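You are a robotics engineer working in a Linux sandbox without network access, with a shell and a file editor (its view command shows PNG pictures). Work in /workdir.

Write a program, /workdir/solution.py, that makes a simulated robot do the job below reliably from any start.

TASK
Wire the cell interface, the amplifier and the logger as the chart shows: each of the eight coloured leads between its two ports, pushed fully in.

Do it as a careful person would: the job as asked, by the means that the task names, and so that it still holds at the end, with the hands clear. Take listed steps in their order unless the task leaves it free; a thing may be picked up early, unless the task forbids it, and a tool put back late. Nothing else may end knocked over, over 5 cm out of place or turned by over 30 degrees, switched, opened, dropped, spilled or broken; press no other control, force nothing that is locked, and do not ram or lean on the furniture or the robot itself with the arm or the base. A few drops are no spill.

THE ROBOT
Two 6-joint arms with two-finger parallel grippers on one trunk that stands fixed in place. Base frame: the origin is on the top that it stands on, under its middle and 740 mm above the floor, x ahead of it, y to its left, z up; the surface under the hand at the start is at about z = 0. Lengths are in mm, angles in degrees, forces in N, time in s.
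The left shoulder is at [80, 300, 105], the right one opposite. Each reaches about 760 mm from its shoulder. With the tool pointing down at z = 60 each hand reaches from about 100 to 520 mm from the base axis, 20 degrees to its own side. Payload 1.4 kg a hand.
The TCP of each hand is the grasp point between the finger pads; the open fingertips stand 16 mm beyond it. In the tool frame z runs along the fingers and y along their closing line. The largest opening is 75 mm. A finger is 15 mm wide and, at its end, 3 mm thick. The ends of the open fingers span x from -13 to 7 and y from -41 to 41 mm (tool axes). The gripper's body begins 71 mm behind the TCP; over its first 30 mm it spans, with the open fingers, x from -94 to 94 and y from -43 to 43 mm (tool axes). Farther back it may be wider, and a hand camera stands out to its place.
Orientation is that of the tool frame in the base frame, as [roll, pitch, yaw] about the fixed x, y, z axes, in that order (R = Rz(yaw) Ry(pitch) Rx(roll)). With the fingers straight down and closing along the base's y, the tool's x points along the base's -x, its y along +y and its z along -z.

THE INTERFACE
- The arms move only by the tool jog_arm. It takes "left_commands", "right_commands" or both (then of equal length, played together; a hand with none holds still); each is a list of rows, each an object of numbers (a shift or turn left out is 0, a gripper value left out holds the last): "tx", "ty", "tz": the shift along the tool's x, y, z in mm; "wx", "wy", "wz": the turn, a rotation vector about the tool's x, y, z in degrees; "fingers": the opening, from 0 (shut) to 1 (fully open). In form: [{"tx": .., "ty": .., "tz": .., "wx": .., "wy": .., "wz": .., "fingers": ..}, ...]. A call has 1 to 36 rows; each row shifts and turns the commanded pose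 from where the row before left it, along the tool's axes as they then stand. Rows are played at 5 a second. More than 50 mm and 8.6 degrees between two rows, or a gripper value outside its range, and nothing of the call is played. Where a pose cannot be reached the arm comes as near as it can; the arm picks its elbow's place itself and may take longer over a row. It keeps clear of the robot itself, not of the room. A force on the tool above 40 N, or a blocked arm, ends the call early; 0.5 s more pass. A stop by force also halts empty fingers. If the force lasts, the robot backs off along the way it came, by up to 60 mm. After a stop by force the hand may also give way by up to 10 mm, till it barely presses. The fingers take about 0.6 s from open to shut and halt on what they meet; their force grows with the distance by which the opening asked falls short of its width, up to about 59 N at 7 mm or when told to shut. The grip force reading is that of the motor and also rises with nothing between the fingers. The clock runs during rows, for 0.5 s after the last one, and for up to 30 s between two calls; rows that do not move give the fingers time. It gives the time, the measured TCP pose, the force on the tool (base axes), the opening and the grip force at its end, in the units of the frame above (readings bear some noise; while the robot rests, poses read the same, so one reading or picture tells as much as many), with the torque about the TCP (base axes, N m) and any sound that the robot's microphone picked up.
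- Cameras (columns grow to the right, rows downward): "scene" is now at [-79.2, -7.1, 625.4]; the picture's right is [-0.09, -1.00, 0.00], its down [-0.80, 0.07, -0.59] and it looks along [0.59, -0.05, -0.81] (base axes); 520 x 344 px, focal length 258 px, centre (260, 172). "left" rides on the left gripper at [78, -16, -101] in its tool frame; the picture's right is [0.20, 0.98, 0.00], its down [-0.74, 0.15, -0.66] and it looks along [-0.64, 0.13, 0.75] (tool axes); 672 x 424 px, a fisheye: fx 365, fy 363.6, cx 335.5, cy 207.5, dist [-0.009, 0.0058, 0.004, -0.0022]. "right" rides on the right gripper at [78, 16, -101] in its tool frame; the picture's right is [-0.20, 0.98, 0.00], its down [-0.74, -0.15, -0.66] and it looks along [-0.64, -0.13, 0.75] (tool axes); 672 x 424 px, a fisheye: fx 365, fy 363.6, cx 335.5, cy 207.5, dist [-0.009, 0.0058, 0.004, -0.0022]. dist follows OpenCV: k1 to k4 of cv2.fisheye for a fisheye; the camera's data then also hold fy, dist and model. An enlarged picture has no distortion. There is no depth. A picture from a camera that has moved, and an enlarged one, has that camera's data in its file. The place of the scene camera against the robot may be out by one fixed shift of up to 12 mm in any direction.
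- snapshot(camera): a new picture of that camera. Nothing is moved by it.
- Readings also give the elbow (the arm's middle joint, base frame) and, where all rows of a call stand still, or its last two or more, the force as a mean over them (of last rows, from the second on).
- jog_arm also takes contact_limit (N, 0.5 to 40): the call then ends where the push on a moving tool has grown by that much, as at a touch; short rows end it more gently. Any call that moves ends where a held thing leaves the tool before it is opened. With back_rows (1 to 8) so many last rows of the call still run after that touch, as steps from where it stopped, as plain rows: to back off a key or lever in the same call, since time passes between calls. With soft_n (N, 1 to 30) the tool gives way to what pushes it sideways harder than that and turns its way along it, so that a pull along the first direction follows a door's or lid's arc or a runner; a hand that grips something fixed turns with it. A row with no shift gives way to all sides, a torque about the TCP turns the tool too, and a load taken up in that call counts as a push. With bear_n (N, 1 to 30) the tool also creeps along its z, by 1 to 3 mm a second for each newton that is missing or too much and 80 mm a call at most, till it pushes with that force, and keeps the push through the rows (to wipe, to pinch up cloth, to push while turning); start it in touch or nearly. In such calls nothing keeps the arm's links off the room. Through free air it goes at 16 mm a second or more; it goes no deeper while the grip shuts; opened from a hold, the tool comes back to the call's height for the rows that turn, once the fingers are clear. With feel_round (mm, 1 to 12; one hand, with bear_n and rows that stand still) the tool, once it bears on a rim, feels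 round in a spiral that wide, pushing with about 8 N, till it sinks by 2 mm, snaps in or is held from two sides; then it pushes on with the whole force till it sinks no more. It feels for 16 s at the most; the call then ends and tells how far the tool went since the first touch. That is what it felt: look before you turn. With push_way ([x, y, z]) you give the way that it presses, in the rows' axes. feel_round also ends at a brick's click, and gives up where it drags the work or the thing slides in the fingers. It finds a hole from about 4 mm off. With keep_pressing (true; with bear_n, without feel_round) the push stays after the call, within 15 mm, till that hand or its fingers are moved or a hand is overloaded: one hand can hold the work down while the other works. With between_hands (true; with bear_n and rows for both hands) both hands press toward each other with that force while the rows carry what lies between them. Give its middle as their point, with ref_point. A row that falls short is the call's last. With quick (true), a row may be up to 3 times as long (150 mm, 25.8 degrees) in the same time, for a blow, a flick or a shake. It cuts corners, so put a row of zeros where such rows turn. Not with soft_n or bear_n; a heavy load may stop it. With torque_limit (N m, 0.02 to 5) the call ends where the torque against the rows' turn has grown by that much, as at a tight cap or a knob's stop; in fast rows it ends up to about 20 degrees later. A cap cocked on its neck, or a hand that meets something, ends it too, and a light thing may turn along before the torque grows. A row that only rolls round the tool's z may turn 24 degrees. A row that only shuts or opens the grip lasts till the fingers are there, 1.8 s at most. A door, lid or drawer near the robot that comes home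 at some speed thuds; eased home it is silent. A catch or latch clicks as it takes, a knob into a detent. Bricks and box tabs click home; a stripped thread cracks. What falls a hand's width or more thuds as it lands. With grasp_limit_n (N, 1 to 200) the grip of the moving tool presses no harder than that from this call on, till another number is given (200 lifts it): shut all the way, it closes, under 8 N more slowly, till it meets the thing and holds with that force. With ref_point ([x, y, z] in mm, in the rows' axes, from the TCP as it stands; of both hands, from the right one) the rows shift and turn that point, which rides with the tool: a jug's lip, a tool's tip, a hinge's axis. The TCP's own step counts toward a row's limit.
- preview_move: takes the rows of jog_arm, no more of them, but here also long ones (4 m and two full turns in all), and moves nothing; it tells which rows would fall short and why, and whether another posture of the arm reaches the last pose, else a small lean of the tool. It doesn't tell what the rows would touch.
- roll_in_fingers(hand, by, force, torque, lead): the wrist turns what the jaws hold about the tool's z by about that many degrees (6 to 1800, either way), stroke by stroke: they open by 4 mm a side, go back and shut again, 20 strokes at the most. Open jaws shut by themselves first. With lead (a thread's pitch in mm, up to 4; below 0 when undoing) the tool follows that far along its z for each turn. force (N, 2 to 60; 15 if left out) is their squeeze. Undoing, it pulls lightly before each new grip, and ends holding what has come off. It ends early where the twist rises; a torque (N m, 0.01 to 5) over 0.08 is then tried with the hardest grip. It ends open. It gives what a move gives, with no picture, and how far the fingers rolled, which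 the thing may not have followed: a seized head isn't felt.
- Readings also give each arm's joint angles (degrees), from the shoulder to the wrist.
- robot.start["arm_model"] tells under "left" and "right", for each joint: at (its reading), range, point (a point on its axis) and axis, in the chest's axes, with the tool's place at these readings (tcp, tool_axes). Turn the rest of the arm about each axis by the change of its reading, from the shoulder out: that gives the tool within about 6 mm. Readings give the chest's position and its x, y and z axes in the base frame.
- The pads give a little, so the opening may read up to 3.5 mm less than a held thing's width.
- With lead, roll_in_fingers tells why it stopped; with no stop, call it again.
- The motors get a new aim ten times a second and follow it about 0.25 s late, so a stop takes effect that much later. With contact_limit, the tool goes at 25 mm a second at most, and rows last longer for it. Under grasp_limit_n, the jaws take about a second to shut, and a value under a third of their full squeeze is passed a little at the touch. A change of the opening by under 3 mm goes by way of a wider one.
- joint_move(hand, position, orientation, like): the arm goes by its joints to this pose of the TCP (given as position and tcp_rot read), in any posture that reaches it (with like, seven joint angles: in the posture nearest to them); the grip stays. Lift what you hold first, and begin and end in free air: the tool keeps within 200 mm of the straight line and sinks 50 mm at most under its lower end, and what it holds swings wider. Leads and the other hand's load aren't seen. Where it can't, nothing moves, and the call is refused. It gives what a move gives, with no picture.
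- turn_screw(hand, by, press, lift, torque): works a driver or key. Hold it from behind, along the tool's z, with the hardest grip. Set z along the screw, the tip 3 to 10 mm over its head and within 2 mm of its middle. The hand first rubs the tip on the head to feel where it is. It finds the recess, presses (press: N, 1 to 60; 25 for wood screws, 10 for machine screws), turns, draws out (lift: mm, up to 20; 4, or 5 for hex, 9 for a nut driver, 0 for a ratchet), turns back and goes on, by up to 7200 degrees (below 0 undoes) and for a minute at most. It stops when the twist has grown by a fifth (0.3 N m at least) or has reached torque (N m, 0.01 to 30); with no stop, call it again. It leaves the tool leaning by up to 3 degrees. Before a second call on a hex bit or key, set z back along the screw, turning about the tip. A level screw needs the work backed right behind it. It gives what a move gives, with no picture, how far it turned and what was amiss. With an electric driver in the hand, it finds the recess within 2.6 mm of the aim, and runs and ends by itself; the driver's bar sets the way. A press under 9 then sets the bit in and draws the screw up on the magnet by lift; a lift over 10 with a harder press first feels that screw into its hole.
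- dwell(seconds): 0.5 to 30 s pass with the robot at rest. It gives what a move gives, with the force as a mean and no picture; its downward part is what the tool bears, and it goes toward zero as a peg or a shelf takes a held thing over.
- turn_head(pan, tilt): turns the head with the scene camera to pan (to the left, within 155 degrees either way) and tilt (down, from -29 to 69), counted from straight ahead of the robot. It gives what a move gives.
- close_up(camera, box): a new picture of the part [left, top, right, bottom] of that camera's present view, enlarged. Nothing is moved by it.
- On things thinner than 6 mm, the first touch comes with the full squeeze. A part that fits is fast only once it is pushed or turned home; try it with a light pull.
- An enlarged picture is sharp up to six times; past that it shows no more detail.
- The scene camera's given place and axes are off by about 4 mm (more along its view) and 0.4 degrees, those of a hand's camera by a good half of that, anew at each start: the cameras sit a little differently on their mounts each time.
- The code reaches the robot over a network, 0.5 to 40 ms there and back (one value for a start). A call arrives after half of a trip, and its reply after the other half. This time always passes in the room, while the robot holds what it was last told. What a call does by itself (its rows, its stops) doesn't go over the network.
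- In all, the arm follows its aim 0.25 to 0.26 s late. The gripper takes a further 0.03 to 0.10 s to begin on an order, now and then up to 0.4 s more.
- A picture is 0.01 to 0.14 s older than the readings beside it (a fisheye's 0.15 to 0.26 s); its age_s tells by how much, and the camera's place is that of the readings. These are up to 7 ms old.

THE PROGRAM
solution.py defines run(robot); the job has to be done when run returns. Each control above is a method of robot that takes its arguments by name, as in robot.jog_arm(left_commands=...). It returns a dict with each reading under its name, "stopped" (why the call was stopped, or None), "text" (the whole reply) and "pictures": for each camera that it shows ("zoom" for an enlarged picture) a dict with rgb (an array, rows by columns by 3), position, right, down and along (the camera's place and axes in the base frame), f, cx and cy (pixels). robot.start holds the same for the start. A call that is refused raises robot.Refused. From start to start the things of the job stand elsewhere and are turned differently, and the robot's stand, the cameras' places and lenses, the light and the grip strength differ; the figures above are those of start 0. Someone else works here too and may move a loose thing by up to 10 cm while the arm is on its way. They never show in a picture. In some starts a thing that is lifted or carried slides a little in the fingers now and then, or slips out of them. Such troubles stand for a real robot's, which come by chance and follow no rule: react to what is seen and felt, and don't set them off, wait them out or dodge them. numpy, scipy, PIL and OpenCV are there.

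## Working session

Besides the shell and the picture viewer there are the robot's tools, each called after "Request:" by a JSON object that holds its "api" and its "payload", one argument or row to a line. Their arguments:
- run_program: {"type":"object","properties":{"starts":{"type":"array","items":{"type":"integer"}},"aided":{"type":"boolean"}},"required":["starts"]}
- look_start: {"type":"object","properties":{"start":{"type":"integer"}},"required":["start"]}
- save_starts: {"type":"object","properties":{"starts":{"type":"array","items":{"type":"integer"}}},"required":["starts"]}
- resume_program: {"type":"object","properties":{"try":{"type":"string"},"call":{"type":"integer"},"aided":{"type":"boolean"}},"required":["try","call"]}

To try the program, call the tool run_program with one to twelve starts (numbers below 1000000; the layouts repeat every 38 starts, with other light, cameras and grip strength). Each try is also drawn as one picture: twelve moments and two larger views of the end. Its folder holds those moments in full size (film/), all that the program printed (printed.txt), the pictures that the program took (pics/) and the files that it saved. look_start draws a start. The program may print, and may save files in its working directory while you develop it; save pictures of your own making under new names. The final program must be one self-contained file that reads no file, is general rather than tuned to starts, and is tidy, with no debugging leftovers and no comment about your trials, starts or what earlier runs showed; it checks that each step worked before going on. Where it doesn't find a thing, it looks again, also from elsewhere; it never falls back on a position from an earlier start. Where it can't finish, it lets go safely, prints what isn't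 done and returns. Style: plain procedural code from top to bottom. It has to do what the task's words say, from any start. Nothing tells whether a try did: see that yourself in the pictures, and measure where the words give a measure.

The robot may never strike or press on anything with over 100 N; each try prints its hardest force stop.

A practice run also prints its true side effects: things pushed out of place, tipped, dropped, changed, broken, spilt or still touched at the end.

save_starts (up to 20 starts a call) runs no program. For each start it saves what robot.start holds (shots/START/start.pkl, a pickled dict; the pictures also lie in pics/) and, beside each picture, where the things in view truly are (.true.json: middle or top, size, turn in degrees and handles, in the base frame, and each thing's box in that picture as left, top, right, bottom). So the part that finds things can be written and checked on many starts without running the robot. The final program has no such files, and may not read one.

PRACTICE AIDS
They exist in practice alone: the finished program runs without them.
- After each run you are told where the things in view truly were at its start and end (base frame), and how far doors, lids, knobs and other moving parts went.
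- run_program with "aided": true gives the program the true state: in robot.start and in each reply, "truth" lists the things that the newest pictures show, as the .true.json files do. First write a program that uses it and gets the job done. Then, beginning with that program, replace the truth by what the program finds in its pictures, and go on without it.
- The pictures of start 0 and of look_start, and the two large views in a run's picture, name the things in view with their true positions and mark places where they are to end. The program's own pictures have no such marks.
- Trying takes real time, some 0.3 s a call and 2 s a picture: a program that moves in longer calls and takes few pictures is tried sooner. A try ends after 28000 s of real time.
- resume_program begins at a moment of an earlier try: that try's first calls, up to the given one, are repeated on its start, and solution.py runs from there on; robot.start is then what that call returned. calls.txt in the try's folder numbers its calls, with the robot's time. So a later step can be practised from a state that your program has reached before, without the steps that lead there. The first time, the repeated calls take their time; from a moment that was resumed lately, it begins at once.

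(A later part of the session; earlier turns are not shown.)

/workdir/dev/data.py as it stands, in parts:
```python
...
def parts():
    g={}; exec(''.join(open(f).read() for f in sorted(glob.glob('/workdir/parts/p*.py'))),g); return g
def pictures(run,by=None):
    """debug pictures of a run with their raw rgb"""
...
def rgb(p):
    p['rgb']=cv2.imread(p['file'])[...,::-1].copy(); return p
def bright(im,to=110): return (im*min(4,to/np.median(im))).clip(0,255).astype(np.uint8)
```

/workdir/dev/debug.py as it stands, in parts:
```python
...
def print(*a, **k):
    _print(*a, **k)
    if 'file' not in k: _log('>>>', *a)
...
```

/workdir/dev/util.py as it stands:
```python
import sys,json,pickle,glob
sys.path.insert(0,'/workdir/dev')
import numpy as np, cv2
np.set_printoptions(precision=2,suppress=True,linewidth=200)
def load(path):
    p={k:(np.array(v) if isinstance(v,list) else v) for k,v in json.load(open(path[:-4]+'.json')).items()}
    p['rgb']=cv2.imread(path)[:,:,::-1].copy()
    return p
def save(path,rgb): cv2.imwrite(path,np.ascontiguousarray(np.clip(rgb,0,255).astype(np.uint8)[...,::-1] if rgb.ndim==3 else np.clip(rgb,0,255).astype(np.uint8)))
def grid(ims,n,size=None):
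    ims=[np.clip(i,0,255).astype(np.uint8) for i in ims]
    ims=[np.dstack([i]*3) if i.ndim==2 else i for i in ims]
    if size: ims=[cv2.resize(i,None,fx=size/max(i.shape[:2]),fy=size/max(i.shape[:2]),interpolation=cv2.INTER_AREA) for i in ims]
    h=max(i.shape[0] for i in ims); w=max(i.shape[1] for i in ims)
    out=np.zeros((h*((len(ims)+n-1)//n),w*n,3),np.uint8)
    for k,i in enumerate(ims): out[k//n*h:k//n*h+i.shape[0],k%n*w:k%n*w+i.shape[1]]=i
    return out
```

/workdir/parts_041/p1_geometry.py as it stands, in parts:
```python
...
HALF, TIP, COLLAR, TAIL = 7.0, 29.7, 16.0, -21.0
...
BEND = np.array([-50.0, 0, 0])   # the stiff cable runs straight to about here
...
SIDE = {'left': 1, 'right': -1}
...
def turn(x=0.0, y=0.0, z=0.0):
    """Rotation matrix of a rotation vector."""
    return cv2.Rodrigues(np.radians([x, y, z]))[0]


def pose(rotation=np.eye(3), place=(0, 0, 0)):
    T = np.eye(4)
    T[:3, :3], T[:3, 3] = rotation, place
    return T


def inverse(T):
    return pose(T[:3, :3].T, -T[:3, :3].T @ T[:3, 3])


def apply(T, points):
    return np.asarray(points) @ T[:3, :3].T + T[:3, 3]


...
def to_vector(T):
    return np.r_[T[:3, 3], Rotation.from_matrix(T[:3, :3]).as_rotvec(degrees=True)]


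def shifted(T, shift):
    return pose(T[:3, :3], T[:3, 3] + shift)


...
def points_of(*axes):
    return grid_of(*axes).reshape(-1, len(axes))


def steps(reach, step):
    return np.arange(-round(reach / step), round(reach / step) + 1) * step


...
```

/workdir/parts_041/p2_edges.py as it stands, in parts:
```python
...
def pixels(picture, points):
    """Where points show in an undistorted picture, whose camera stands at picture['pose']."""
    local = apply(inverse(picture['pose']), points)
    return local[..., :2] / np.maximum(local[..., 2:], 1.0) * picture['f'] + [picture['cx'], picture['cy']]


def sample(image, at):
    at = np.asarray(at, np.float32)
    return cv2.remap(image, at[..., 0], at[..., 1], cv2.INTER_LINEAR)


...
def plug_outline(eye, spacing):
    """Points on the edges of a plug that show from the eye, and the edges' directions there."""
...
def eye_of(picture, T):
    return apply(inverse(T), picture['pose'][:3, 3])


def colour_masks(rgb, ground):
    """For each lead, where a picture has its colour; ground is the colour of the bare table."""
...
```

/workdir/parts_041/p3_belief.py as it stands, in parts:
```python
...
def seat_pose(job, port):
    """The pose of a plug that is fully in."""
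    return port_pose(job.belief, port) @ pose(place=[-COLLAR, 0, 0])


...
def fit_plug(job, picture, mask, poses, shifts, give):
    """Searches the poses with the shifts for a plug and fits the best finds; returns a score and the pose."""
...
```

```bash
cd /workdir && awk '/-> s16/,/-> s17/' runs/041_start64/log.txt | cut -c1-150; ls runs/041_start64 | grep s16 | tr '\n' ' '
```

```text
[578 t814]    -> s16 yellow [ 96. 146.] 99 right grasp 0 42 cost 3416 port (1, 3) land 190 -23 98 cpu 2.9
[580 t826]   lying off [16.2  2.  -0.7  0.9 -3.5 -2. ] score 0.55
[587 t835]   shut 13.0 off [-2.2  2.  -1.6] z 6.3
[587 t835]   bring pivot [ 131.7 -157.6    7. ]
[593 t857]   port (1, 3) off [ 0.4  0.1 -0.2  0.2 -0.2  0.1] share 0.99
[593 t857]   tip [-22.   -2.1  16.1] rot [-0.2  1.5 -0.1] slip [-3.6 -1.   3.8  1.2] sh 0.70 0.99
[596 t859]   tip [-4.9  0.   0.5] rot [-0.2 -0.1  0. ] slip [ 0.4 -0.  -0.1 -0.1] sh 0.76 0.96
[597 t861]   PRESS 8 3  read [12.3  0.3  5. ] [-0.  -1.2 -0.3] F [-6.9 -1.2  1.6]
[598 t861]   tip [11.9  0.7  6.7] rot [ 0.  -3.1 -0.1] slip [ 0.4 -0.   0.3 -2. ] sh 0.69 1.00
[599 t864]   PRESS -10 -2  read [-16.4  -0.8  -5.1] [-0.3  1.5  0.3] F [ 1.2  0.2 -1.6]
[600 t864]   tip [-15.8  -2.4  -7.3] rot [-0.5  3.2  0. ] slip [ 0.2 -0.  -0.5  2. ] sh 0.71 1.00
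[603 t866]   tip [-5.1 -0.  -1. ] rot [ 0.3  0.2 -0.2] slip [-0.5  0.1  0.1  0. ] sh 0.76 0.95
[604 t866] FEEL stopped in row 2 (right hand): it sank and bears again, or is held from two sides; the com
[606 t881]   tip [17.4 -0.9 -1.4] rot [ 0.4 -4.5  0.5] slip [-0.2  0.5 -0.3 -4.9] sh 0.76 1.00
[607 t883]   PRESS 11 7  read [16.4  0.2  0.5] [ 0.2 -1.  -0.5] F [-2.2 -1.5 -7.8]
[608 t884]   PRESS 11 10  read [16.6 -0.7 -0. ] [ 0.  -0.9 -0.6] F [-3.2  0.2  1.2]
[609 t885]   PRESS 11 13  read [16.9 -1.  -0. ] [-0.1 -0.9 -0.6] F [-7.7 -1.1  0.4]
[610 t886]   PRESS 11 16  read [17.2 -1.5  0.3] [-0.1 -0.8 -0.6] F [-8.8  2.5  0.1]
[611 t887]   PRESS 11 19  read [17.5 -1.5 -0.1] [-0.1 -0.8 -0.6] F [-15.9  -0.9   4. ]
[612 t888]   PRESS 11 22  read [17.9 -1.4 -0.4] [-0.1 -1.  -0.5] F [-18.   -2.5   7.3]
[613 t889]   PRESS 11 0  read [10.8  0.5 -0.5] [-0.   0.4 -0. ] F [ 0.4 -0.1 -1.6]
[614 t889]   tip [10.6 -1.6 -2.5] rot [ 0.   0.5 -0.3] slip [-0.3  0.   0.1  0.2] sh 0.75 1.00
[615 t892]   PRESS -10 -2  read [-16.4  -1.7  -5.6] [-0.5  1.8  0.4] F [ 3.5  1.6 -0.4]
[616 t892]   tip [-16.   -3.9  -7.4] rot [-0.6  1.7 -0. ] slip [-0.  -0.   0.  -0.1] sh 0.73 1.00
[618 t897]   port (1, 3) off [ 0.3 -0.1 -0.4  0.2 -0.2  0.1] share 1.00
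[618 t897]   tip [-20.2  -1.4  12.5] rot [-0.4  0.4 -0.2] slip [ 0.4 -0.  -0.1  0. ] sh 0.76 1.00
[621 t899]   tip [-5.6 -0.3  0.3] rot [-0.   0.   0.3] slip [-0.1  0.   0.   0.1] sh 0.75 1.00
[622 t901]   PRESS 8 3  read [11.8  0.6  3.9] [ 0.  -1.  -0.2] F [-4.9  1.8  2.5]
[623 t901]   tip [11.   1.2  4.1] rot [ 0.  -0.8 -0.2] slip [-0.  -0.  -0.   0.1] sh 0.80 1.00
[624 t904]   PRESS -10 -2  read [-16.7  -1.6  -4.5] [-0.3  1.7  0.2] F [ 1.9  0.4 -0.5]
[625 t904]   tip [-15.9  -2.7  -5.1] rot [-0.3  1.3  0.1] slip [ 0.4 -0.  -0.1 -0.2] sh 0.72 1.00
[628 t907]   tip [-4.9 -0.5 -0.4] rot [-0.3  0.1  0.2] slip [ 0.   0.  -0.  -0.1] sh 0.77 1.00
[629 t907] FEEL None
[630 t921]   settle <lambda> 18.6 -> 2.9
[631 t921]   tip [ 7.1 -8.9  0.2] rot [-6.4  9.3  1.3] slip [ 0.2 -0.  -0.1 -0. ] sh 0.80 1.00
[632 t924]   PRESS -10 -2  read [-17.7  -1.9  -4.7] [-0.8  2.   0.5] F [2.8 1.1 0.1]
[633 t924]   tip [-17.6  -3.3  -4.7] rot [-0.8  2.1  0.3] slip [-0.7  0.1  0.2  0.1] sh 0.73 1.00
[634 t925]   settle <lambda> 1.0 -> 1.8
[636 t926]   tip [-5.3  0.2 -0.6] rot [-0.   0.3  0. ] slip [ 0.2 -0.  -0.   0. ] sh 0.74 1.00
[637 t928]   PRESS 8 3  read [11.7  0.1  3.4] [-0.  -0.9 -0.2] F [-6.3 -2.7  0.2]
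[638 t928]   tip [10.9  0.9  3.9] rot [-0.  -0.9 -0.1] slip [-0.  0.  0. -0.] sh 0.75 0.99
[639 t932]   PRESS -10 -2  read [-15.9  -0.9  -4.9] [-0.4  1.7  0.6] F [ 1.7  0.4 -0.5]
[640 t932]   tip [-15.1  -2.7  -4.9] rot [-0.4  1.5  0.2] slip [ 0.  -0.   0.  -0.1] sh 0.77 1.00
[643 t934]   tip [-4.2 -0.2 -0.2] rot [ 0.   0.1 -0.2] slip [ 0.1 -0.  -0.   0. ] sh 0.71 1.00
[644 t934] FEEL None
[645 t946]   settle <lambda> 18.6 -> 3.5
[646 t946]   tip [7.1 1.6 2. ] rot [-1.   9.3  0.4] slip [ 0.1 -0.  -0.1 -0. ] sh 0.76 1.00
[647 t948]   PRESS 11 7  read [12.7 -0.7  1.7] [-0.2 -0.3 -0.2] F [-4.6 -0.1  5.3]
[648 t949]   PRESS 11 10  read [13.4 -0.8  1. ] [ 0.  -0.3 -0.3] F [-12.8  -1.    6.7]
[649 t950]   PRESS 11 13  read [13.4 -1.   0.5] [-0.1 -0.2 -0.2] F [-11.3  -0.4   7.9]
[650 t951]   PRESS 11 16  read [13.7 -1.2  0.1] [-0.1 -0.4 -0.4] F [-12.5   1.8   9.5]
[651 t952]   PRESS 11 19  read [14.6 -2.1 -2.5] [ 0.   0.1 -0.6] F [-11.8   2.    4.3]
[652 t953]   PRESS 11 22  read [18.4 -3.6 -3.5] [-0.3 -0.8 -1. ] F [-10.5   2.1   1.2]
[653 t954]   PRESS 11 0  read [10.1 -0.7  0.1] [ 0.1 -0.2 -0.1] F [1.5 0.7 0.5]
[654 t954]   tip [9.4 0.1 2.4] rot [ 0.2  0.  -0.1] slip [-0.3  0.   0.1  0.3] sh 0.76 0.99
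[655 t957]   PRESS -10 -2  read [-17.   -0.2  -5. ] [-0.2  1.7  0.3] F [3.5 2.  0.2]
[656 t957]   tip [-17.2   0.   -2.9] rot [-0.4  1.7  0.1] slip [-0.3  0.   0.1 -0.1] sh 0.75 0.99
[658 t962]   port (1, 3) off [ 0.8  0.5 -0.4  0.2 -0.2 -0.1] share 0.99
[658 t962]   tip [-19.3  -0.2  12.3] rot [-0.2  0.5 -0. ] slip [ 0.2 -0.  -0.1  0. ] sh 0.75 0.99
[661 t964]   tip [-5.3 -0.6 -0.4] rot [-0.2 -0.1 -0. ] slip [ 0.1 -0.  -0.  -0. ] sh 0.73 1.00
[662 t967]   PRESS 8 3  read [11.5  1.   4.2] [ 0.5 -0.8  0.1] F [-2.3  2.   3.3]
[663 t967]   tip [11.   1.5  4.5] rot [ 0.5 -0.5  0.3] slip [-0.  -0.  -0.   0.1] sh 0.75 1.00
[664 t970]   PRESS -10 -2  read [-15.7  -1.2  -4.4] [-0.4  1.6  0.3] F [ 2.2 -0.5 -0.1]
[665 t970]   tip [-15.2  -3.   -5.2] rot [-0.3  1.2  0. ] slip [-0.2  0.   0.1 -0.1] sh 0.76 1.00
[666 t971]   settle <lambda> 1.4 -> 1.7
[668 t972]   tip [-5.   0.2 -1. ] rot [-0.4  0.1 -0.2] slip [-0.1  0.   0.   0. ] sh 0.75 1.00
[669 t972] FEEL None
[670 t984]   settle <lambda> 17.6 -> 2.8
[671 t984]   tip [ 8.4 -7.5  2.8] rot [-8.7  7.   0.4] slip [ 0.3 -0.  -0.1  0. ] sh 0.77 0.98
[672 t986]   PRESS -10 -2  read [-18.6  -3.3  -5.6] [-0.9  2.   0.5] F [ 2.9  1.3 -0.2]
[673 t986]   tip [-18.4  -3.3  -5.6] rot [-1.   2.   0.5] slip [ 0.3 -0.1 -0.1 -0.1] sh 0.72 1.00
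[676 t989]   tip [-5.1  1.1 -0.2] rot [-0.3  0.5  0.1] slip [-0.1  0.   0.   0. ] sh 0.74 1.00
[677 t991]   PRESS 8 3  read [11.9  0.3  4.2] [ 0.3 -1.3 -0.3] F [-5.6 -0.1 -0.6]
[678 t991]   tip [11.5  0.7  4.5] rot [ 0.3 -1.3 -0.2] slip [ 0.3 -0.  -0.1  0. ] sh 0.76 1.00
[679 t994]   PRESS -10 -2  read [-16.2   0.2  -5.3] [-0.1  1.8  0.2] F [0.9 0.1 0.1]
[680 t994]   tip [-16.4  -1.3  -5.5] rot [-0.1  1.7 -0.2] slip [-0.9  0.1  0.3  0.1] sh 0.76 0.99
[681 t995]   settle <lambda> 1.7 -> 1.7
[683 t996]   tip [-3.9  0.6 -0.7] rot [ 0.   0.1 -0.2] slip [ 0.6 -0.1 -0.2 -0.1] sh 0.78 1.00
[684 t996] FEEL None
[685 t1008]   settle <lambda> 18.6 -> 2.5
[686 t1008]   tip [ 8.1 -5.8  3.6] rot [-7.2  7.6  0.9] slip [ 0.2 -0.  -0.1 -0.1] sh 0.76 1.00
[687 t1010]   PRESS -10 -2  read [-17.6  -2.6  -5. ] [-0.8  1.8  0.5] F [2.1 0.4 0.8]
[688 t1010]   tip [-16.8  -3.8  -4.5] rot [-0.8  1.7  0.3] slip [-0.3  0.   0.1  0.1] sh 0.78 1.00
[688 t1010] >>> yellow lead: the pin does not find the hole
[688 t1010]   bring pivot [197.  -72.1   7. ]
[705 t1032] == step 17 seated 13 plugs gre(166,269,108|2.13) yel(188,-229,-54|2.25) yel(112,98,78|2.16)
[705 t1032]    -> s17 yellow [112.  98.] 78 right grasp 12 42 cost 3549 port (1, 3) land 190 -23 98 cpu 3.3
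d0096_s16_top.jpg d0097_s16_pick.jpg d0098_s16_sight_both.jpg d0099_s16_sight_both.jpg d0100_s16_sight_both.jpg d0101_s16_sight_both.jpg d0102_s16_sight_both.jpg d0103_s16_sight_both.jpg d0104_s16_sight_both.jpg d0105_s16_sight_both.jpg d0106_s16_sight_both.jpg d0107_s16_sight_both.jpg d0108_s16_sight_both.jpg d0109_s16_sight_both.jpg d0110_s16_sight_both.jpg d0111_s16_sight_both.jpg d0112_s16_sight_both.jpg d0113_s16_sight_both.jpg d0114_s16_sight_both.jpg d0115_s16_sight_both.jpg d0116_s16_sight_both.jpg d0117_s16_sight_both.jpg d0118_s16_sight_both.jpg d0119_s16_sight_both.jpg d0120_s16_sight_both.jpg d0121_s16_sight_both.jpg d0122_s16_sight_both.jpg d0123_s16_sight_both.jpg d0124_s16_sight_both.jpg d0125_s16_sight_both.jpg d0126_s16_sight_both.jpg d0127_s16_sight_both.jpg d0128_s16_sight_both.jpg d0129_s16_sight_both.jpg d0130_s16_sight_both.jpg d0131_s16_sight_both.jpg d0132_s16_sight_both.jpg 
```

```bash
cd /workdir && python - <<'E'
import sys; sys.path.insert(0,'/workdir/dev')
from util import *
import glob,cv2
d='runs/041_start64/'
a=[cv2.resize(cv2.imread(glob.glob(d+'d%04d_*.jpg'%s)[0])[...,::-1],(520,520)) for s in (97,98,99,100,101,103)]
save('tmp/a.jpg',grid(a,3))
E
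```

```text
(no output)
```

View /workdir/tmp/a.jpg

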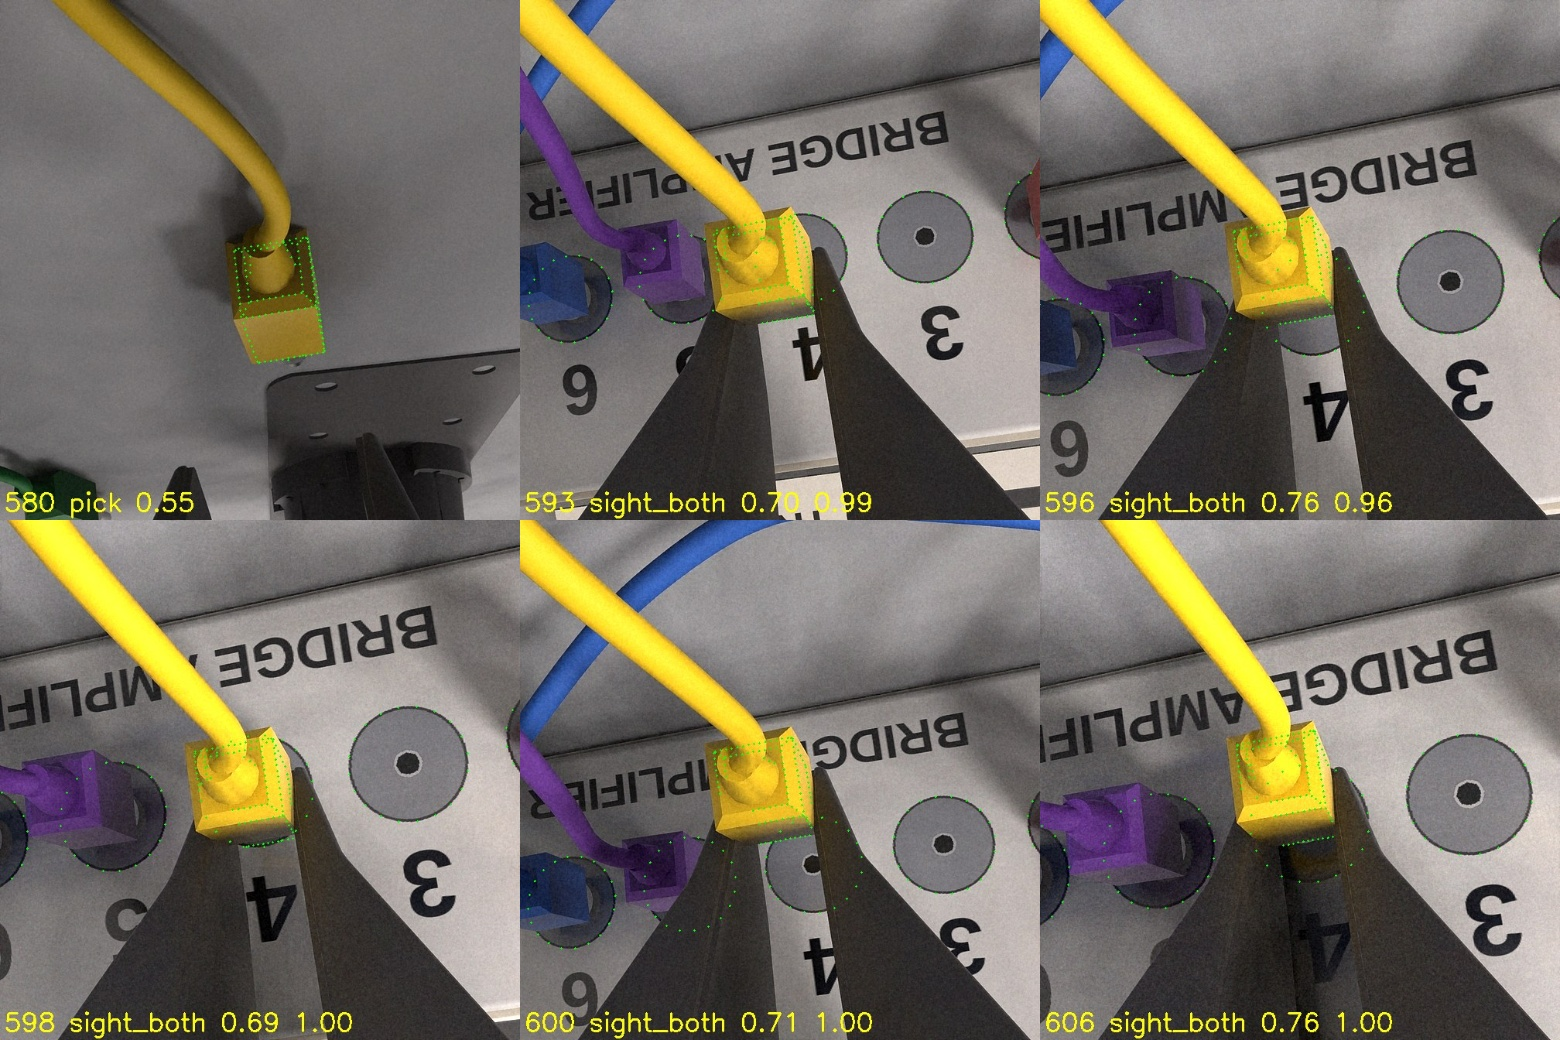

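```bash
cd /workdir && cat dev/data.py; ls dev; grep -h 'lying off' runs/036_*/log.txt runs/041_*/log.txt | awk '{print $NF}' | sort -n | awk '{a[int($1*20)]++}END{for(k=0;k<20;k++) if(a[k]) print k/20,a[k]}'; grep -H 'lying off' runs/036_*/log.txt runs/041_*/log.txt | sed 's/\[\([ -]\)/[ \1/g' | awk '$NF<0.6' | cut -c6-130
```

```text
import sys,glob,pickle,os,json
sys.path.insert(0,'/workdir/dev')
from util import *
from types import SimpleNamespace
def parts():
    g={}; exec(''.join(open(f).read() for f in sorted(glob.glob('/workdir/parts/p*.py'))),g); return g
def pictures(run,by=None):
    """debug pictures of a run with their raw rgb"""
    zs={}
    for f in glob.glob(run+'/pics/*_zoom.json'):
        j=json.load(open(f)); zs.setdefault((tuple(np.round(j['position'],1)),tuple(np.round(j['along'],3))),[]).append(f[:-5]+'.png')
    out=[]; used={}
    for f in sorted(glob.glob(run+'/d*.pkl')):
        p=pickle.load(open(f,'rb'))
        if by and p['by'] not in by: continue
        key=(tuple(np.round(p['position'],1)),tuple(np.round(p['along'],3)))
        if key not in zs: continue
        p['file']=sorted(zs[key])[0]; p['run']=run; out.append(p)
    return out
def rgb(p):
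    p['rgb']=cv2.imread(p['file'])[...,::-1].copy(); return p
def bright(im,to=110): return (im*min(4,to/np.median(im))).clip(0,255).astype(np.uint8)
b1.py
b2.py
build.sh
burst.py
clog.sh
data.py
debug.py
dry.py
e1.py
e2.py
e3.py
e4.py
e5.py
e6.py
e7.py
e8.py
exp_common.py
fb.py
fit0.py
fly.py
h1.py
h2.py
h3.py
h4.py
h5.py
k1.py
k2.py
kin.py
land.py
land2.py
ly.py
ly2.py
m1.py
m2.py
mask1.py
mkresume.py
mtops.py
near.py
pushes.py
r1.py
sheet.py
showlog.py
sub.py
t_cal.py
t_dim.py
t_pitch.py
t_plug.py
t_pol.py
t_rack.py
t_rad.py
tops.py
util.py
v.py
v2.py
vc.py
vis0.py
w1.py
w2.py
w3.py
w4.py
w5.py
w6.py
w7.py
0.15 1
0.2 3
0.25 4
0.4 4
0.45 1
0.5 4
0.55 9
0.6 41
0.65 139
0.7 211
0.75 73
0.8 1
036_start16/log.txt:[581 t852]   lying off [ -3.5  4.3  1.6  1.2 -1.4 -3.4] score 0.59
036_start18/log.txt:[674 t988]   lying off [ -1.9 -1.5  2.5  2.1 12.4  1.5] score 0.44
036_start20/log.txt:[508 t722]   lying off [ -1.1 -1.6  4.6 19.4 -3.4  1.3] score 0.49
036_start21/log.txt:[587 t846]   lying off [  0.5  1.5  2.5 -0.4 -1.2  1.1] score 0.58
036_start24/log.txt:[786 t1194]   lying off [  0.8 -2.4  3.5  2.  18.3  0.3] score 0.42
036_start25/log.txt:[123 t180]   lying off [ -2.8 -0.9 -0.1  1.9 -0.2  5.1] score 0.52
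036_start40/log.txt:[571 t809]   lying off [ -1.2  1.9  1.7 -1.1 -0.5  0.3] score 0.55
041_start31/log.txt:[370 t543]   lying off [  4.8  3.4  5.6  0.2 -1.1  0.3] score 0.50
041_start31/log.txt:[486 t707]   lying off [  3.1 -0.6  4.2  0.1 -0.6 -1.1] score 0.57
041_start32/log.txt:[664 t936]   lying off [  -1.3  -0.6   1.6 -15.2   0.9   0.9] score 0.40
041_start34/log.txt:[200 t279]   lying off [0.2 0.5 0.6 0.2 0.6 4.3] score 0.59
041_start35/log.txt:[500 t678]   lying off [ -2.5  0.2  1.2 -0.2  7.2 -9.2] score 0.42
041_start35/log.txt:[728 t1004]   lying off [  8.3 -8.5 -2.2 -1.4 -2.1 -6.2] score 0.15
041_start35/log.txt:[772 t1085]   lying off [  3.8  3.   5.  13.9 13.2  6.6] score 0.24
041_start35/log.txt:[816 t1174]   lying off [   8.6   6.2   2.  -10.6  -3.4  18.3] score 0.23
041_start54/log.txt:[290 t389]   lying off [  3.8 -2.5  4.6  0.8  0.2  2.8] score 0.56
041_start54/log.txt:[512 t694]   lying off [ -4.3  1.9  2.  -1.3  0.1  0.6] score 0.53
041_start56/log.txt:[267 t384]   lying off [  12.9   1.5   4.7 -11.9  23.3 -13.7] score 0.25
041_start56/log.txt:[281 t405]   lying off [  13.6  -1.4   4.4 -13.6  22.  -17.9] score 0.25
041_start56/log.txt:[369 t525]   lying off [   1.8   2.8   8.  -18.9  16.6   9.3] score 0.55
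041_start56/log.txt:[681 t949]   lying off [10.7  1.4  0.8  0.5 -1.9 -3.4] score 0.54
041_start56/log.txt:[722 t1009]   lying off [ -7.2 -3.5  1.7 -0.1 -0.4  5.5] score 0.20
041_start60/log.txt:[456 t633]   lying off [ -3.1 -0.   2.7 -0.3 10.3 -2.6] score 0.58
041_start64/log.txt:[580 t826]   lying off [16.2  2.  -0.7  0.9 -3.5 -2. ] score 0.55
041_start64/log.txt:[811 t1208]   lying off [ -14.4  -7.3   3.3 -13.    7.4   8.7] score 0.29
041_start64/log.txt:[853 t1288]   lying off [ -14.4 -12.3   1.1  -1.    1.1  11.9] score 0.28
```

```bash
cd /workdir && cat > tmp/ly3.py <<'E'
import sys; sys.path.insert(0,'/workdir/dev')
from data import *
import time
g=parts(); globals().update(g)
P=[p for r in sorted(glob.glob('runs/041_start*')) for p in pictures(r,['pick']) if p.get('score',1)<0.6 and 'args' in p]
ims=[]
for p in P:
    rgb(p); name,(plug,),j=p['args'][0]; job=SimpleNamespace(**j,missed=[])
    picture=p
    around = apply(plug.pose, points_of(steps(30, 5), [-25, -20, -15, 15, 20, 25], [-HALF]))
    ground = np.median(sample(picture['rgb'], pixels(picture, around)[None])[0], axis=0)
    masks = colour_masks(picture['rgb'], ground)
    mask = masks[plug.colour] if plug.colour != 'white' else ~np.any([masks[c] for c in masks if c != 'white'], 0)
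    mask = 0.4 * cv2.GaussianBlur(mask.astype(np.float32), (0, 0), 2)
    shifts = points_of(steps(14, 0.8), steps(12, 0.8), [0]) @ plug.pose[:3, :3].T
    ray=picture['pose'][:3,3]-plug.pose[:3,3]; ray/=np.linalg.norm(ray)
    res=[]
    for d in (0,10,20,-10):
        flat = [shifted(plug.pose @ pose(turn(z=h)),d*ray) for h in steps(18, 6)]
        s,T=fit_plug(job,picture,mask,flat,shifts,(3,3,3,6,5,5)); res.append((s,T))
    print(p['run'][5:],p['call'],plug.colour,'old %.2f'%p['score'],'ray z %.2f'%ray[2],' | '.join('%.2f %s'%(s,to_vector(inverse(plug.pose)@T)[:3].round()) for s,T in res))
    im=bright(p['rgb']).copy()
    for T,c in ((p['plug'],(255,0,0)),(max(res,key=lambda r:r[0])[1],(0,255,0))):
        for u in pixels(p,apply(T,plug_outline(eye_of(p,T),1)[0])): cv2.circle(im,(int(u[0]),int(u[1])),1,c,-1)
    im=cv2.resize(im,(400,400)); cv2.putText(im,'%s %d'%(p['run'][9:],p['call']),(5,20),0,0.7,(255,255,0),2); ims.append(im)
save('tmp/a.jpg',grid(ims,4))
E
python tmp/ly3.py
```

```text
041_start31 370 green old 0.50 ray z 0.62 0.50 [5. 3. 6.] | 0.66 [4. 3. 6.] | 0.68 [4. 3. 6.] | 0.37 [17.  6. -4.]
041_start31 486 purple old 0.57 ray z 0.77 0.57 [ 3. -1.  4.] | 0.68 [ 3. -1.  5.] | 0.33 [-6. -3. 15.] | 0.37 [12.  2. -7.]
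041_start32 664 green old 0.40 ray z 0.78 0.24 [-0. -1.  1.] | 0.29 [-6.  0.  7.] | 0.25 [-14.   2.  16.] | 0.29 [10. -1. -5.]
041_start34 164 red old 0.60 ray z 0.75 0.41 [ 6.  0. -0.] | 0.44 [-0. -1.  6.] | 0.35 [-2. -1. 10.] | 0.49 [12.  0. -8.]
041_start34 200 black old 0.59 ray z 0.77 0.59 [0. 0. 1.] | 0.51 [-1.  1.  2.] | 0.26 [-12.   2.  14.] | 0.16 [-8. -1. -6.]
041_start35 500 black old 0.42 ray z 0.78 0.39 [-4.  1.  2.] | 0.18 [-19.   3.   6.] | 0.18 [-17.   3.  16.] | 0.15 [-8.  1. -8.]
041_start35 728 orange old 0.15 ray z 0.77 0.15 [-1. -2.  4.] | 0.16 [-2. -2.  8.] | 0.17 [-8. -1. 14.] | 0.19 [ 8. -4. -6.]
041_start35 772 orange old 0.24 ray z 0.77 0.17 [12.  4. -2.] | 0.20 [5. 2. 6.] | 0.20 [-2.  1. 12.] | 0.17 [ 23.   6. -11.]
041_start35 816 orange old 0.23 ray z 0.77 0.21 [-2.  5.  0.] | 0.17 [-14.   4.   9.] | 0.23 [-14.   3.  16.] | 0.21 [-2.  6. -8.]
041_start54 290 red old 0.56 ray z 0.77 0.56 [ 4. -2.  5.] | 0.43 [ 2. -2.  7.] | 0.30 [-6. -3. 15.] | 0.52 [ 6. -2. -1.]
041_start54 512 white old 0.53 ray z 0.76 0.52 [-4.  2.  2.] | 0.70 [-4.  2.  1.] | 0.33 [-13.   2.  13.] | 0.47 [ 4.  1. -7.]
041_start56 267 purple old 0.25 ray z 0.62 0.23 [9. 1. 4.] | 0.23 [6. 2. 6.] | 0.24 [ 3.  3. 10.] | 0.20 [18. -1. -3.]
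041_start56 281 purple old 0.25 ray z 0.62 0.17 [13. -2.  1.] | 0.17 [7. 1. 6.] | 0.15 [-2.  7. 13.] | 0.19 [21. -8. -7.]
041_start56 369 purple old 0.55 ray z 0.44 0.18 [14.  9. -0.] | 0.15 [4. 1. 5.] | 0.12 [-4. -2.  9.] | 0.14 [22.  5. -4.]
041_start56 681 yellow old 0.54 ray z 0.44 0.54 [11.  1.  1.] | 0.70 [2. 2. 4.] | 0.71 [2. 2. 4.] | 0.58 [20.  2. -3.]
041_start56 722 yellow old 0.20 ray z 0.78 0.18 [-2. -6. -1.] | 0.18 [-8. -7.  8.] | 0.19 [ 1. -7. 17.] | 0.19 [-5. -6. -6.]
041_start60 456 white old 0.58 ray z 0.76 0.39 [-2. -1.  1.] | 0.33 [-6.  1.  4.] | 0.24 [-15.   5.  15.] | 0.49 [-2. -1.  1.]
041_start64 580 yellow old 0.55 ray z 0.45 0.53 [7. 2. 3.] | 0.72 [1. 3. 6.] | 0.73 [1. 3. 6.] | 0.46 [23. -1. -5.]
041_start64 811 green old 0.29 ray z 0.62 0.18 [-11.  -6.   1.] | 0.20 [  7. -13.   4.] | 0.20 [ -4. -14.  12.] | 0.18 [-4. -6. -6.]
041_start64 853 green old 0.28 ray z 0.77 0.28 [-14. -12.   1.] | 0.22 [-17. -13.   8.] | 0.28 [-23. -14.  14.] | 0.26 [ -7. -10.  -8.]
```

View /workdir/tmp/a.jpg

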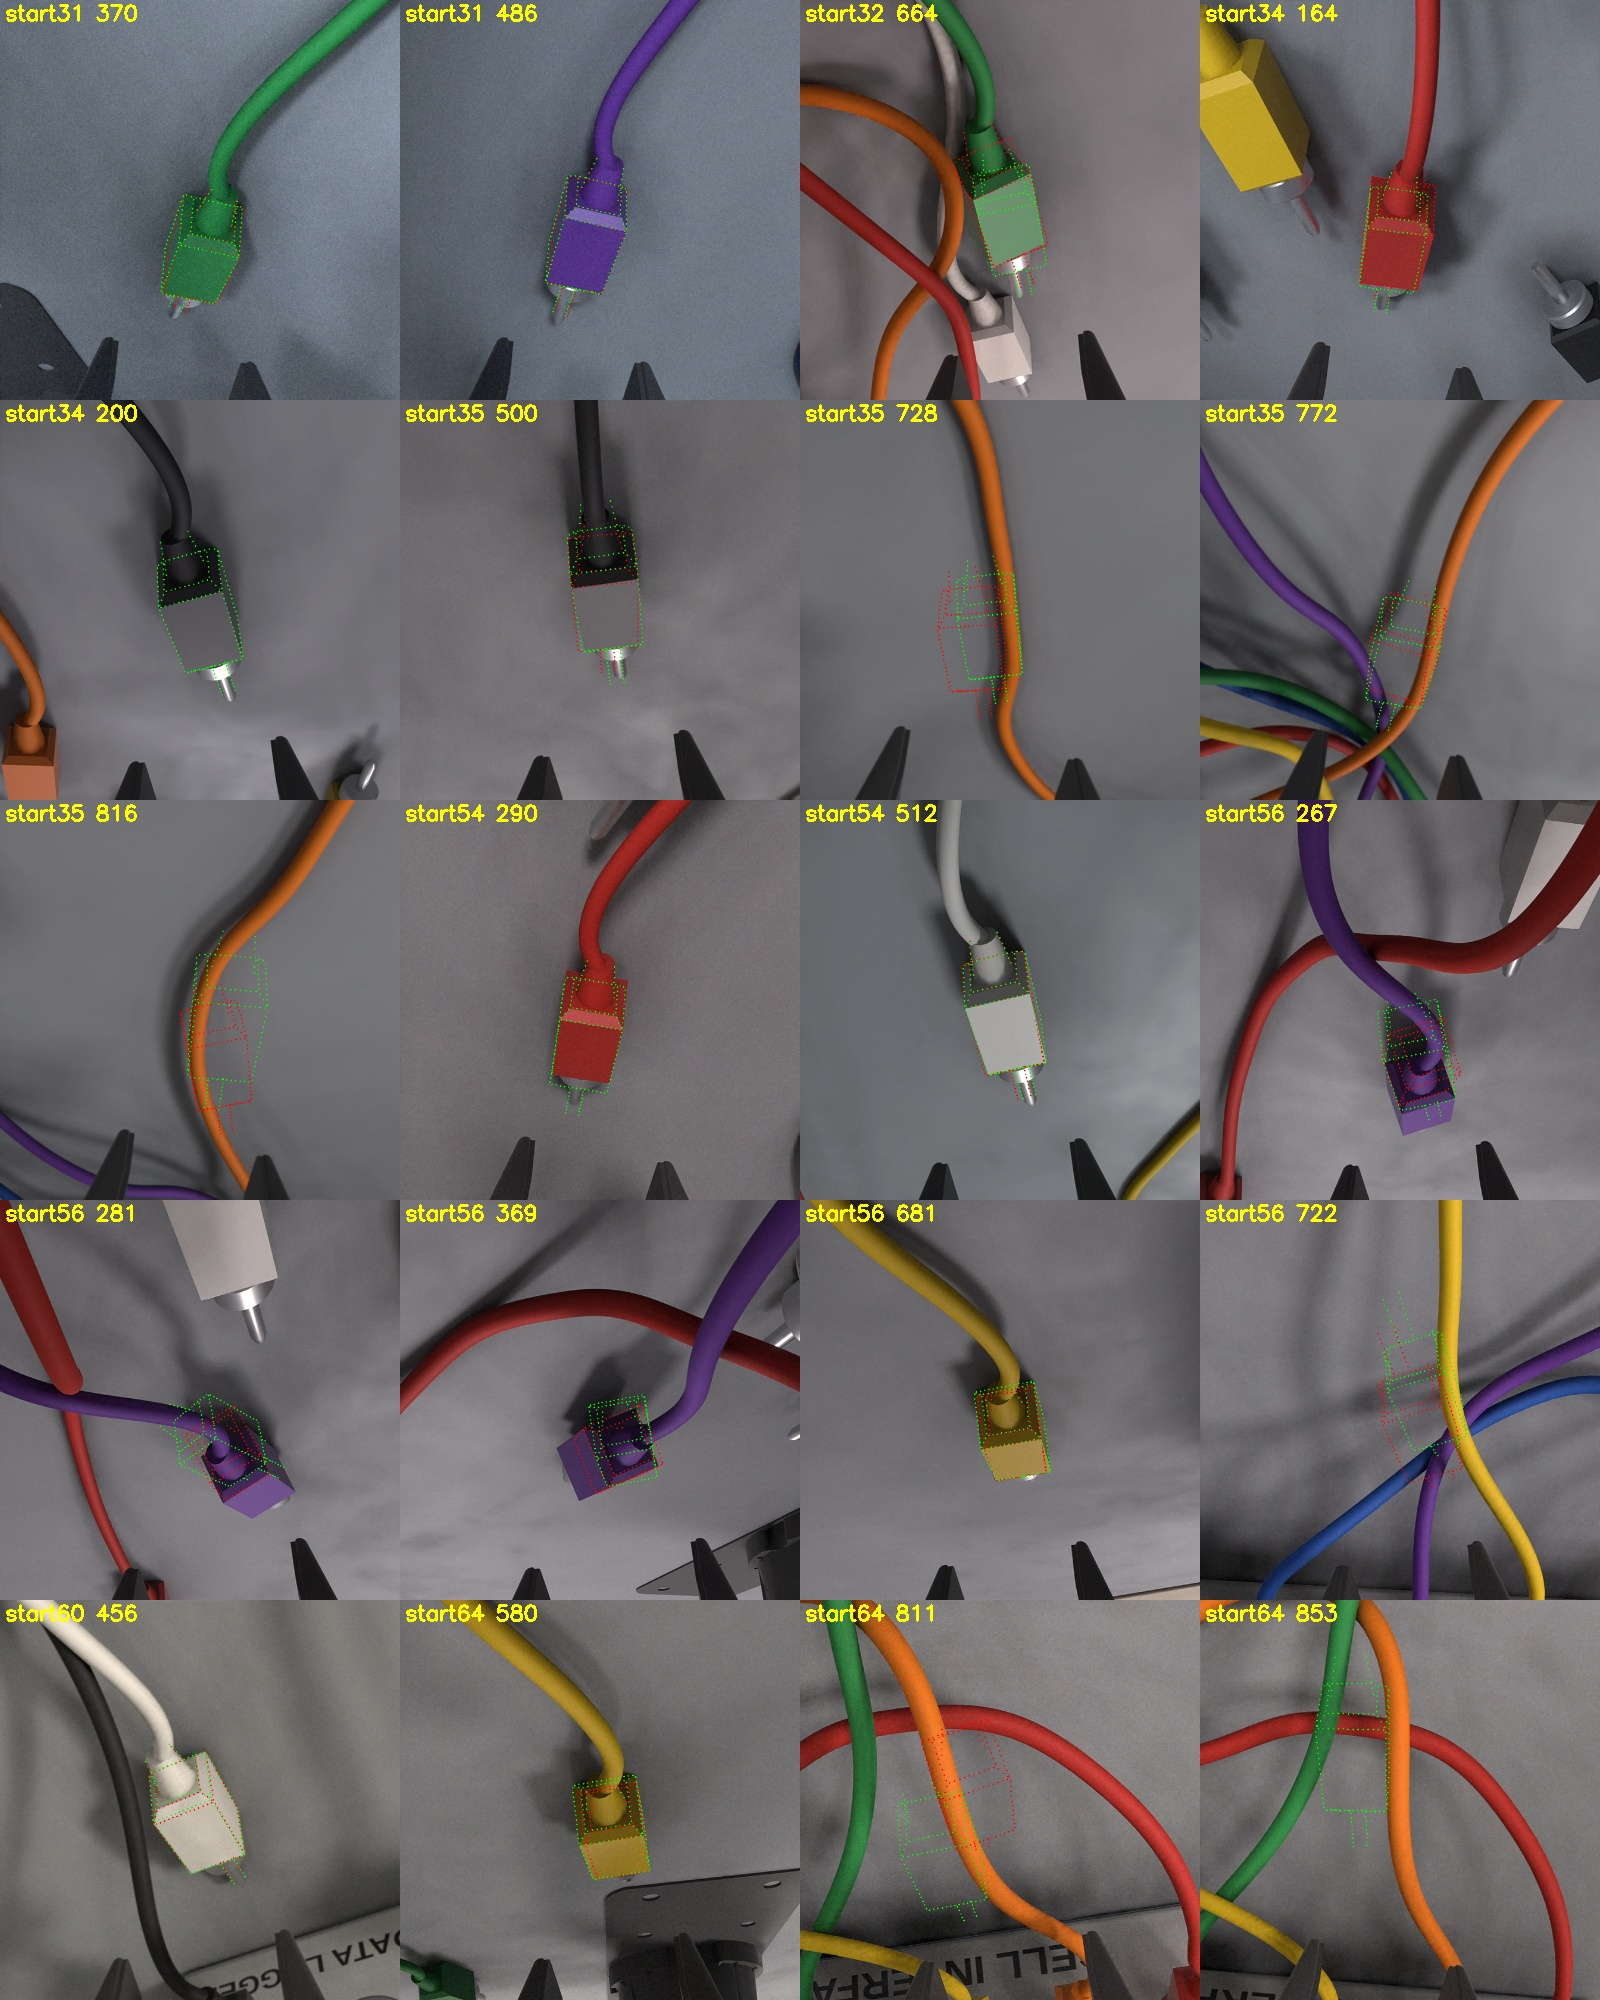

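```bash
cd /workdir && cat > dev/land3.py <<'E'
import sys,re,glob,pickle,numpy as np
sys.path.insert(0,'/workdir/dev')
from data import *
g=parts(); globals().update(g)
rows=[]
for pat in sys.argv[1:]:
  for f in sorted(glob.glob('runs/%s/log.txt'%pat)):
    L=[l for l in open(f) if '-> s' in l or '>>>' in l]
    for a,b in zip(L,L[1:]):
        m=re.search(r'-> s(\d+) (\w+) \[ *([-\d.]+) +([-\d.]+)\] (-?\d+) (left|right).*port (\(.*?\)) land (-?\d+) (-?\d+) (-?\d+)',a); n=re.search(r'-> s(\d+) (\w+) \[ *([-\d.]+) +([-\d.]+)\] (-?\d+)',b)
        if m and n and m[2]==n[2]:
            job=SimpleNamespace(**pickle.load(open(f[:-7]+'view%02d.pkl'%int(m[1]),'rb'))['job'])
            piv=apply(seat_pose(job,eval(m[7])),BEND)[:2]; P=np.array([int(m[8]),int(m[9])])-piv; A=np.array([float(n[3]),float(n[4])])-piv
            s=np.sign(int(m[10])); way=lambda v:(s*np.degrees(np.arctan2(v[1],v[0])))%360
            rows.append((np.hypot(*P),way(P),abs(int(m[10])),np.hypot(*A),way(A),s*int(n[5]),s*SIDE[m[6]],s*(piv[1]-300*SIDE[m[6]]),s*(float(m[4])-piv[1]),s*int(m[5])))
R=np.array(rows); np.set_printoptions(precision=0,suppress=True,linewidth=200)
for d in (225,255,285):
    for lo,hi in ((80,100),(100,115),(115,129),(129,145)):
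        k=(abs(R[:,0]-d)<10)&(R[:,1]>lo)&(R[:,1]<=hi)
        if k.sum(): print(d,lo,hi,k.sum(),'dist',np.percentile(R[k,3],[0,10,50,90,100]),'way err',np.percentile(R[k,4]-R[k,1],[0,10,50,90,100]),'head err',np.percentile(R[k,5]-R[k,2],[0,10,50,90,100]))
for name,k in (('same heading',R[:,9]>0),('opposite',R[:,9]<0)):
    print(name,k.sum(),'dist err',np.percentile(R[k,3]-R[k,0],[0,10,50,90,100]),'way',np.percentile(R[k,4]-R[k,1],[0,10,50,90,100]))
for lo,hi in ((-500,-200),(-200,-80),(-80,50),(50,200),(200,600)):
    k=(R[:,7]>lo)&(R[:,7]<=hi)
    if k.sum(): print('pivot beyond base',lo,hi,k.sum(),'dist err',np.percentile(R[k,3]-R[k,0],[0,10,50,90,100]),'way',np.percentile(R[k,4]-R[k,1],[0,10,50,90,100]))
E
python dev/land3.py '041_start*' '036_start*'
```

```text
225 80 100 13 dist [223. 227. 243. 254. 261.] way err [-9. -6. -2.  2.  6.] head err [-18. -16.  -9.  -3.   4.]
225 100 115 22 dist [140. 226. 251. 287. 293.] way err [-9. -7. -3.  1. 11.] head err [-22. -17.  -2.   8.  14.]
225 115 129 22 dist [153. 243. 267. 298. 321.] way err [-29. -13.  -3.   0.   5.] head err [-43. -15.  -6.   6.  14.]
225 129 145 21 dist [121. 224. 292. 303. 312.] way err [-15. -11.  -4.   3.  15.] head err [-17.  -2.   6.  19.  34.]
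255 80 100 14 dist [230. 232. 245. 262. 277.] way err [-10.  -3.  -0.   2.   7.] head err [-18. -11.  -4.   8.   9.]
255 100 115 12 dist [232. 243. 256. 281. 286.] way err [-8. -6. -1.  2.  5.] head err [-10. -10.  -4.   4.  20.]
255 115 129 18 dist [234. 245. 273. 304. 307.] way err [-10.  -9.  -1.   3.   5.] head err [-37. -17.   1.  18.  21.]
285 80 100 32 dist [241. 253. 269. 277. 284.] way err [-7. -3. -1.  1.  2.] head err [-12.  -1.   4.  12.  16.]
285 100 115 23 dist [243. 264. 281. 294. 303.] way err [-56.  -5.  -2.   1.   3.] head err [-62.  -1.  10.  24.  43.]
285 115 129 12 dist [ 40. 246. 276. 294. 309.] way err [-7. -6. -2.  1.  4.] head err [-18.  -6.   4.  29.  75.]
same heading 98 dist err [-104.  -22.    8.   63.   96.] way [-15.  -7.  -1.   2.  15.]
opposite 91 dist err [-245.  -25.    7.   58.   79.] way [-56.  -7.  -2.   1.  11.]
pivot beyond base -500 -200 71 dist err [-28. -14.   9.  54.  78.] way [-10.  -6.  -2.   1.   5.]
pivot beyond base -200 -80 48 dist err [-245.  -27.   -1.   32.   63.] way [-56.  -5.  -1.   2.   7.]
pivot beyond base -80 50 42 dist err [-35. -22.  13.  72.  96.] way [-29.  -5.  -1.   1.   3.]
pivot beyond base 50 200 12 dist err [-86. -40.   0.  57.  73.] way [-9. -8. -4.  3. 11.]
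pivot beyond base 200 600 16 dist err [-104.  -76.   -4.   62.   67.] way [-16. -15.  -7.   4.  15.]
```

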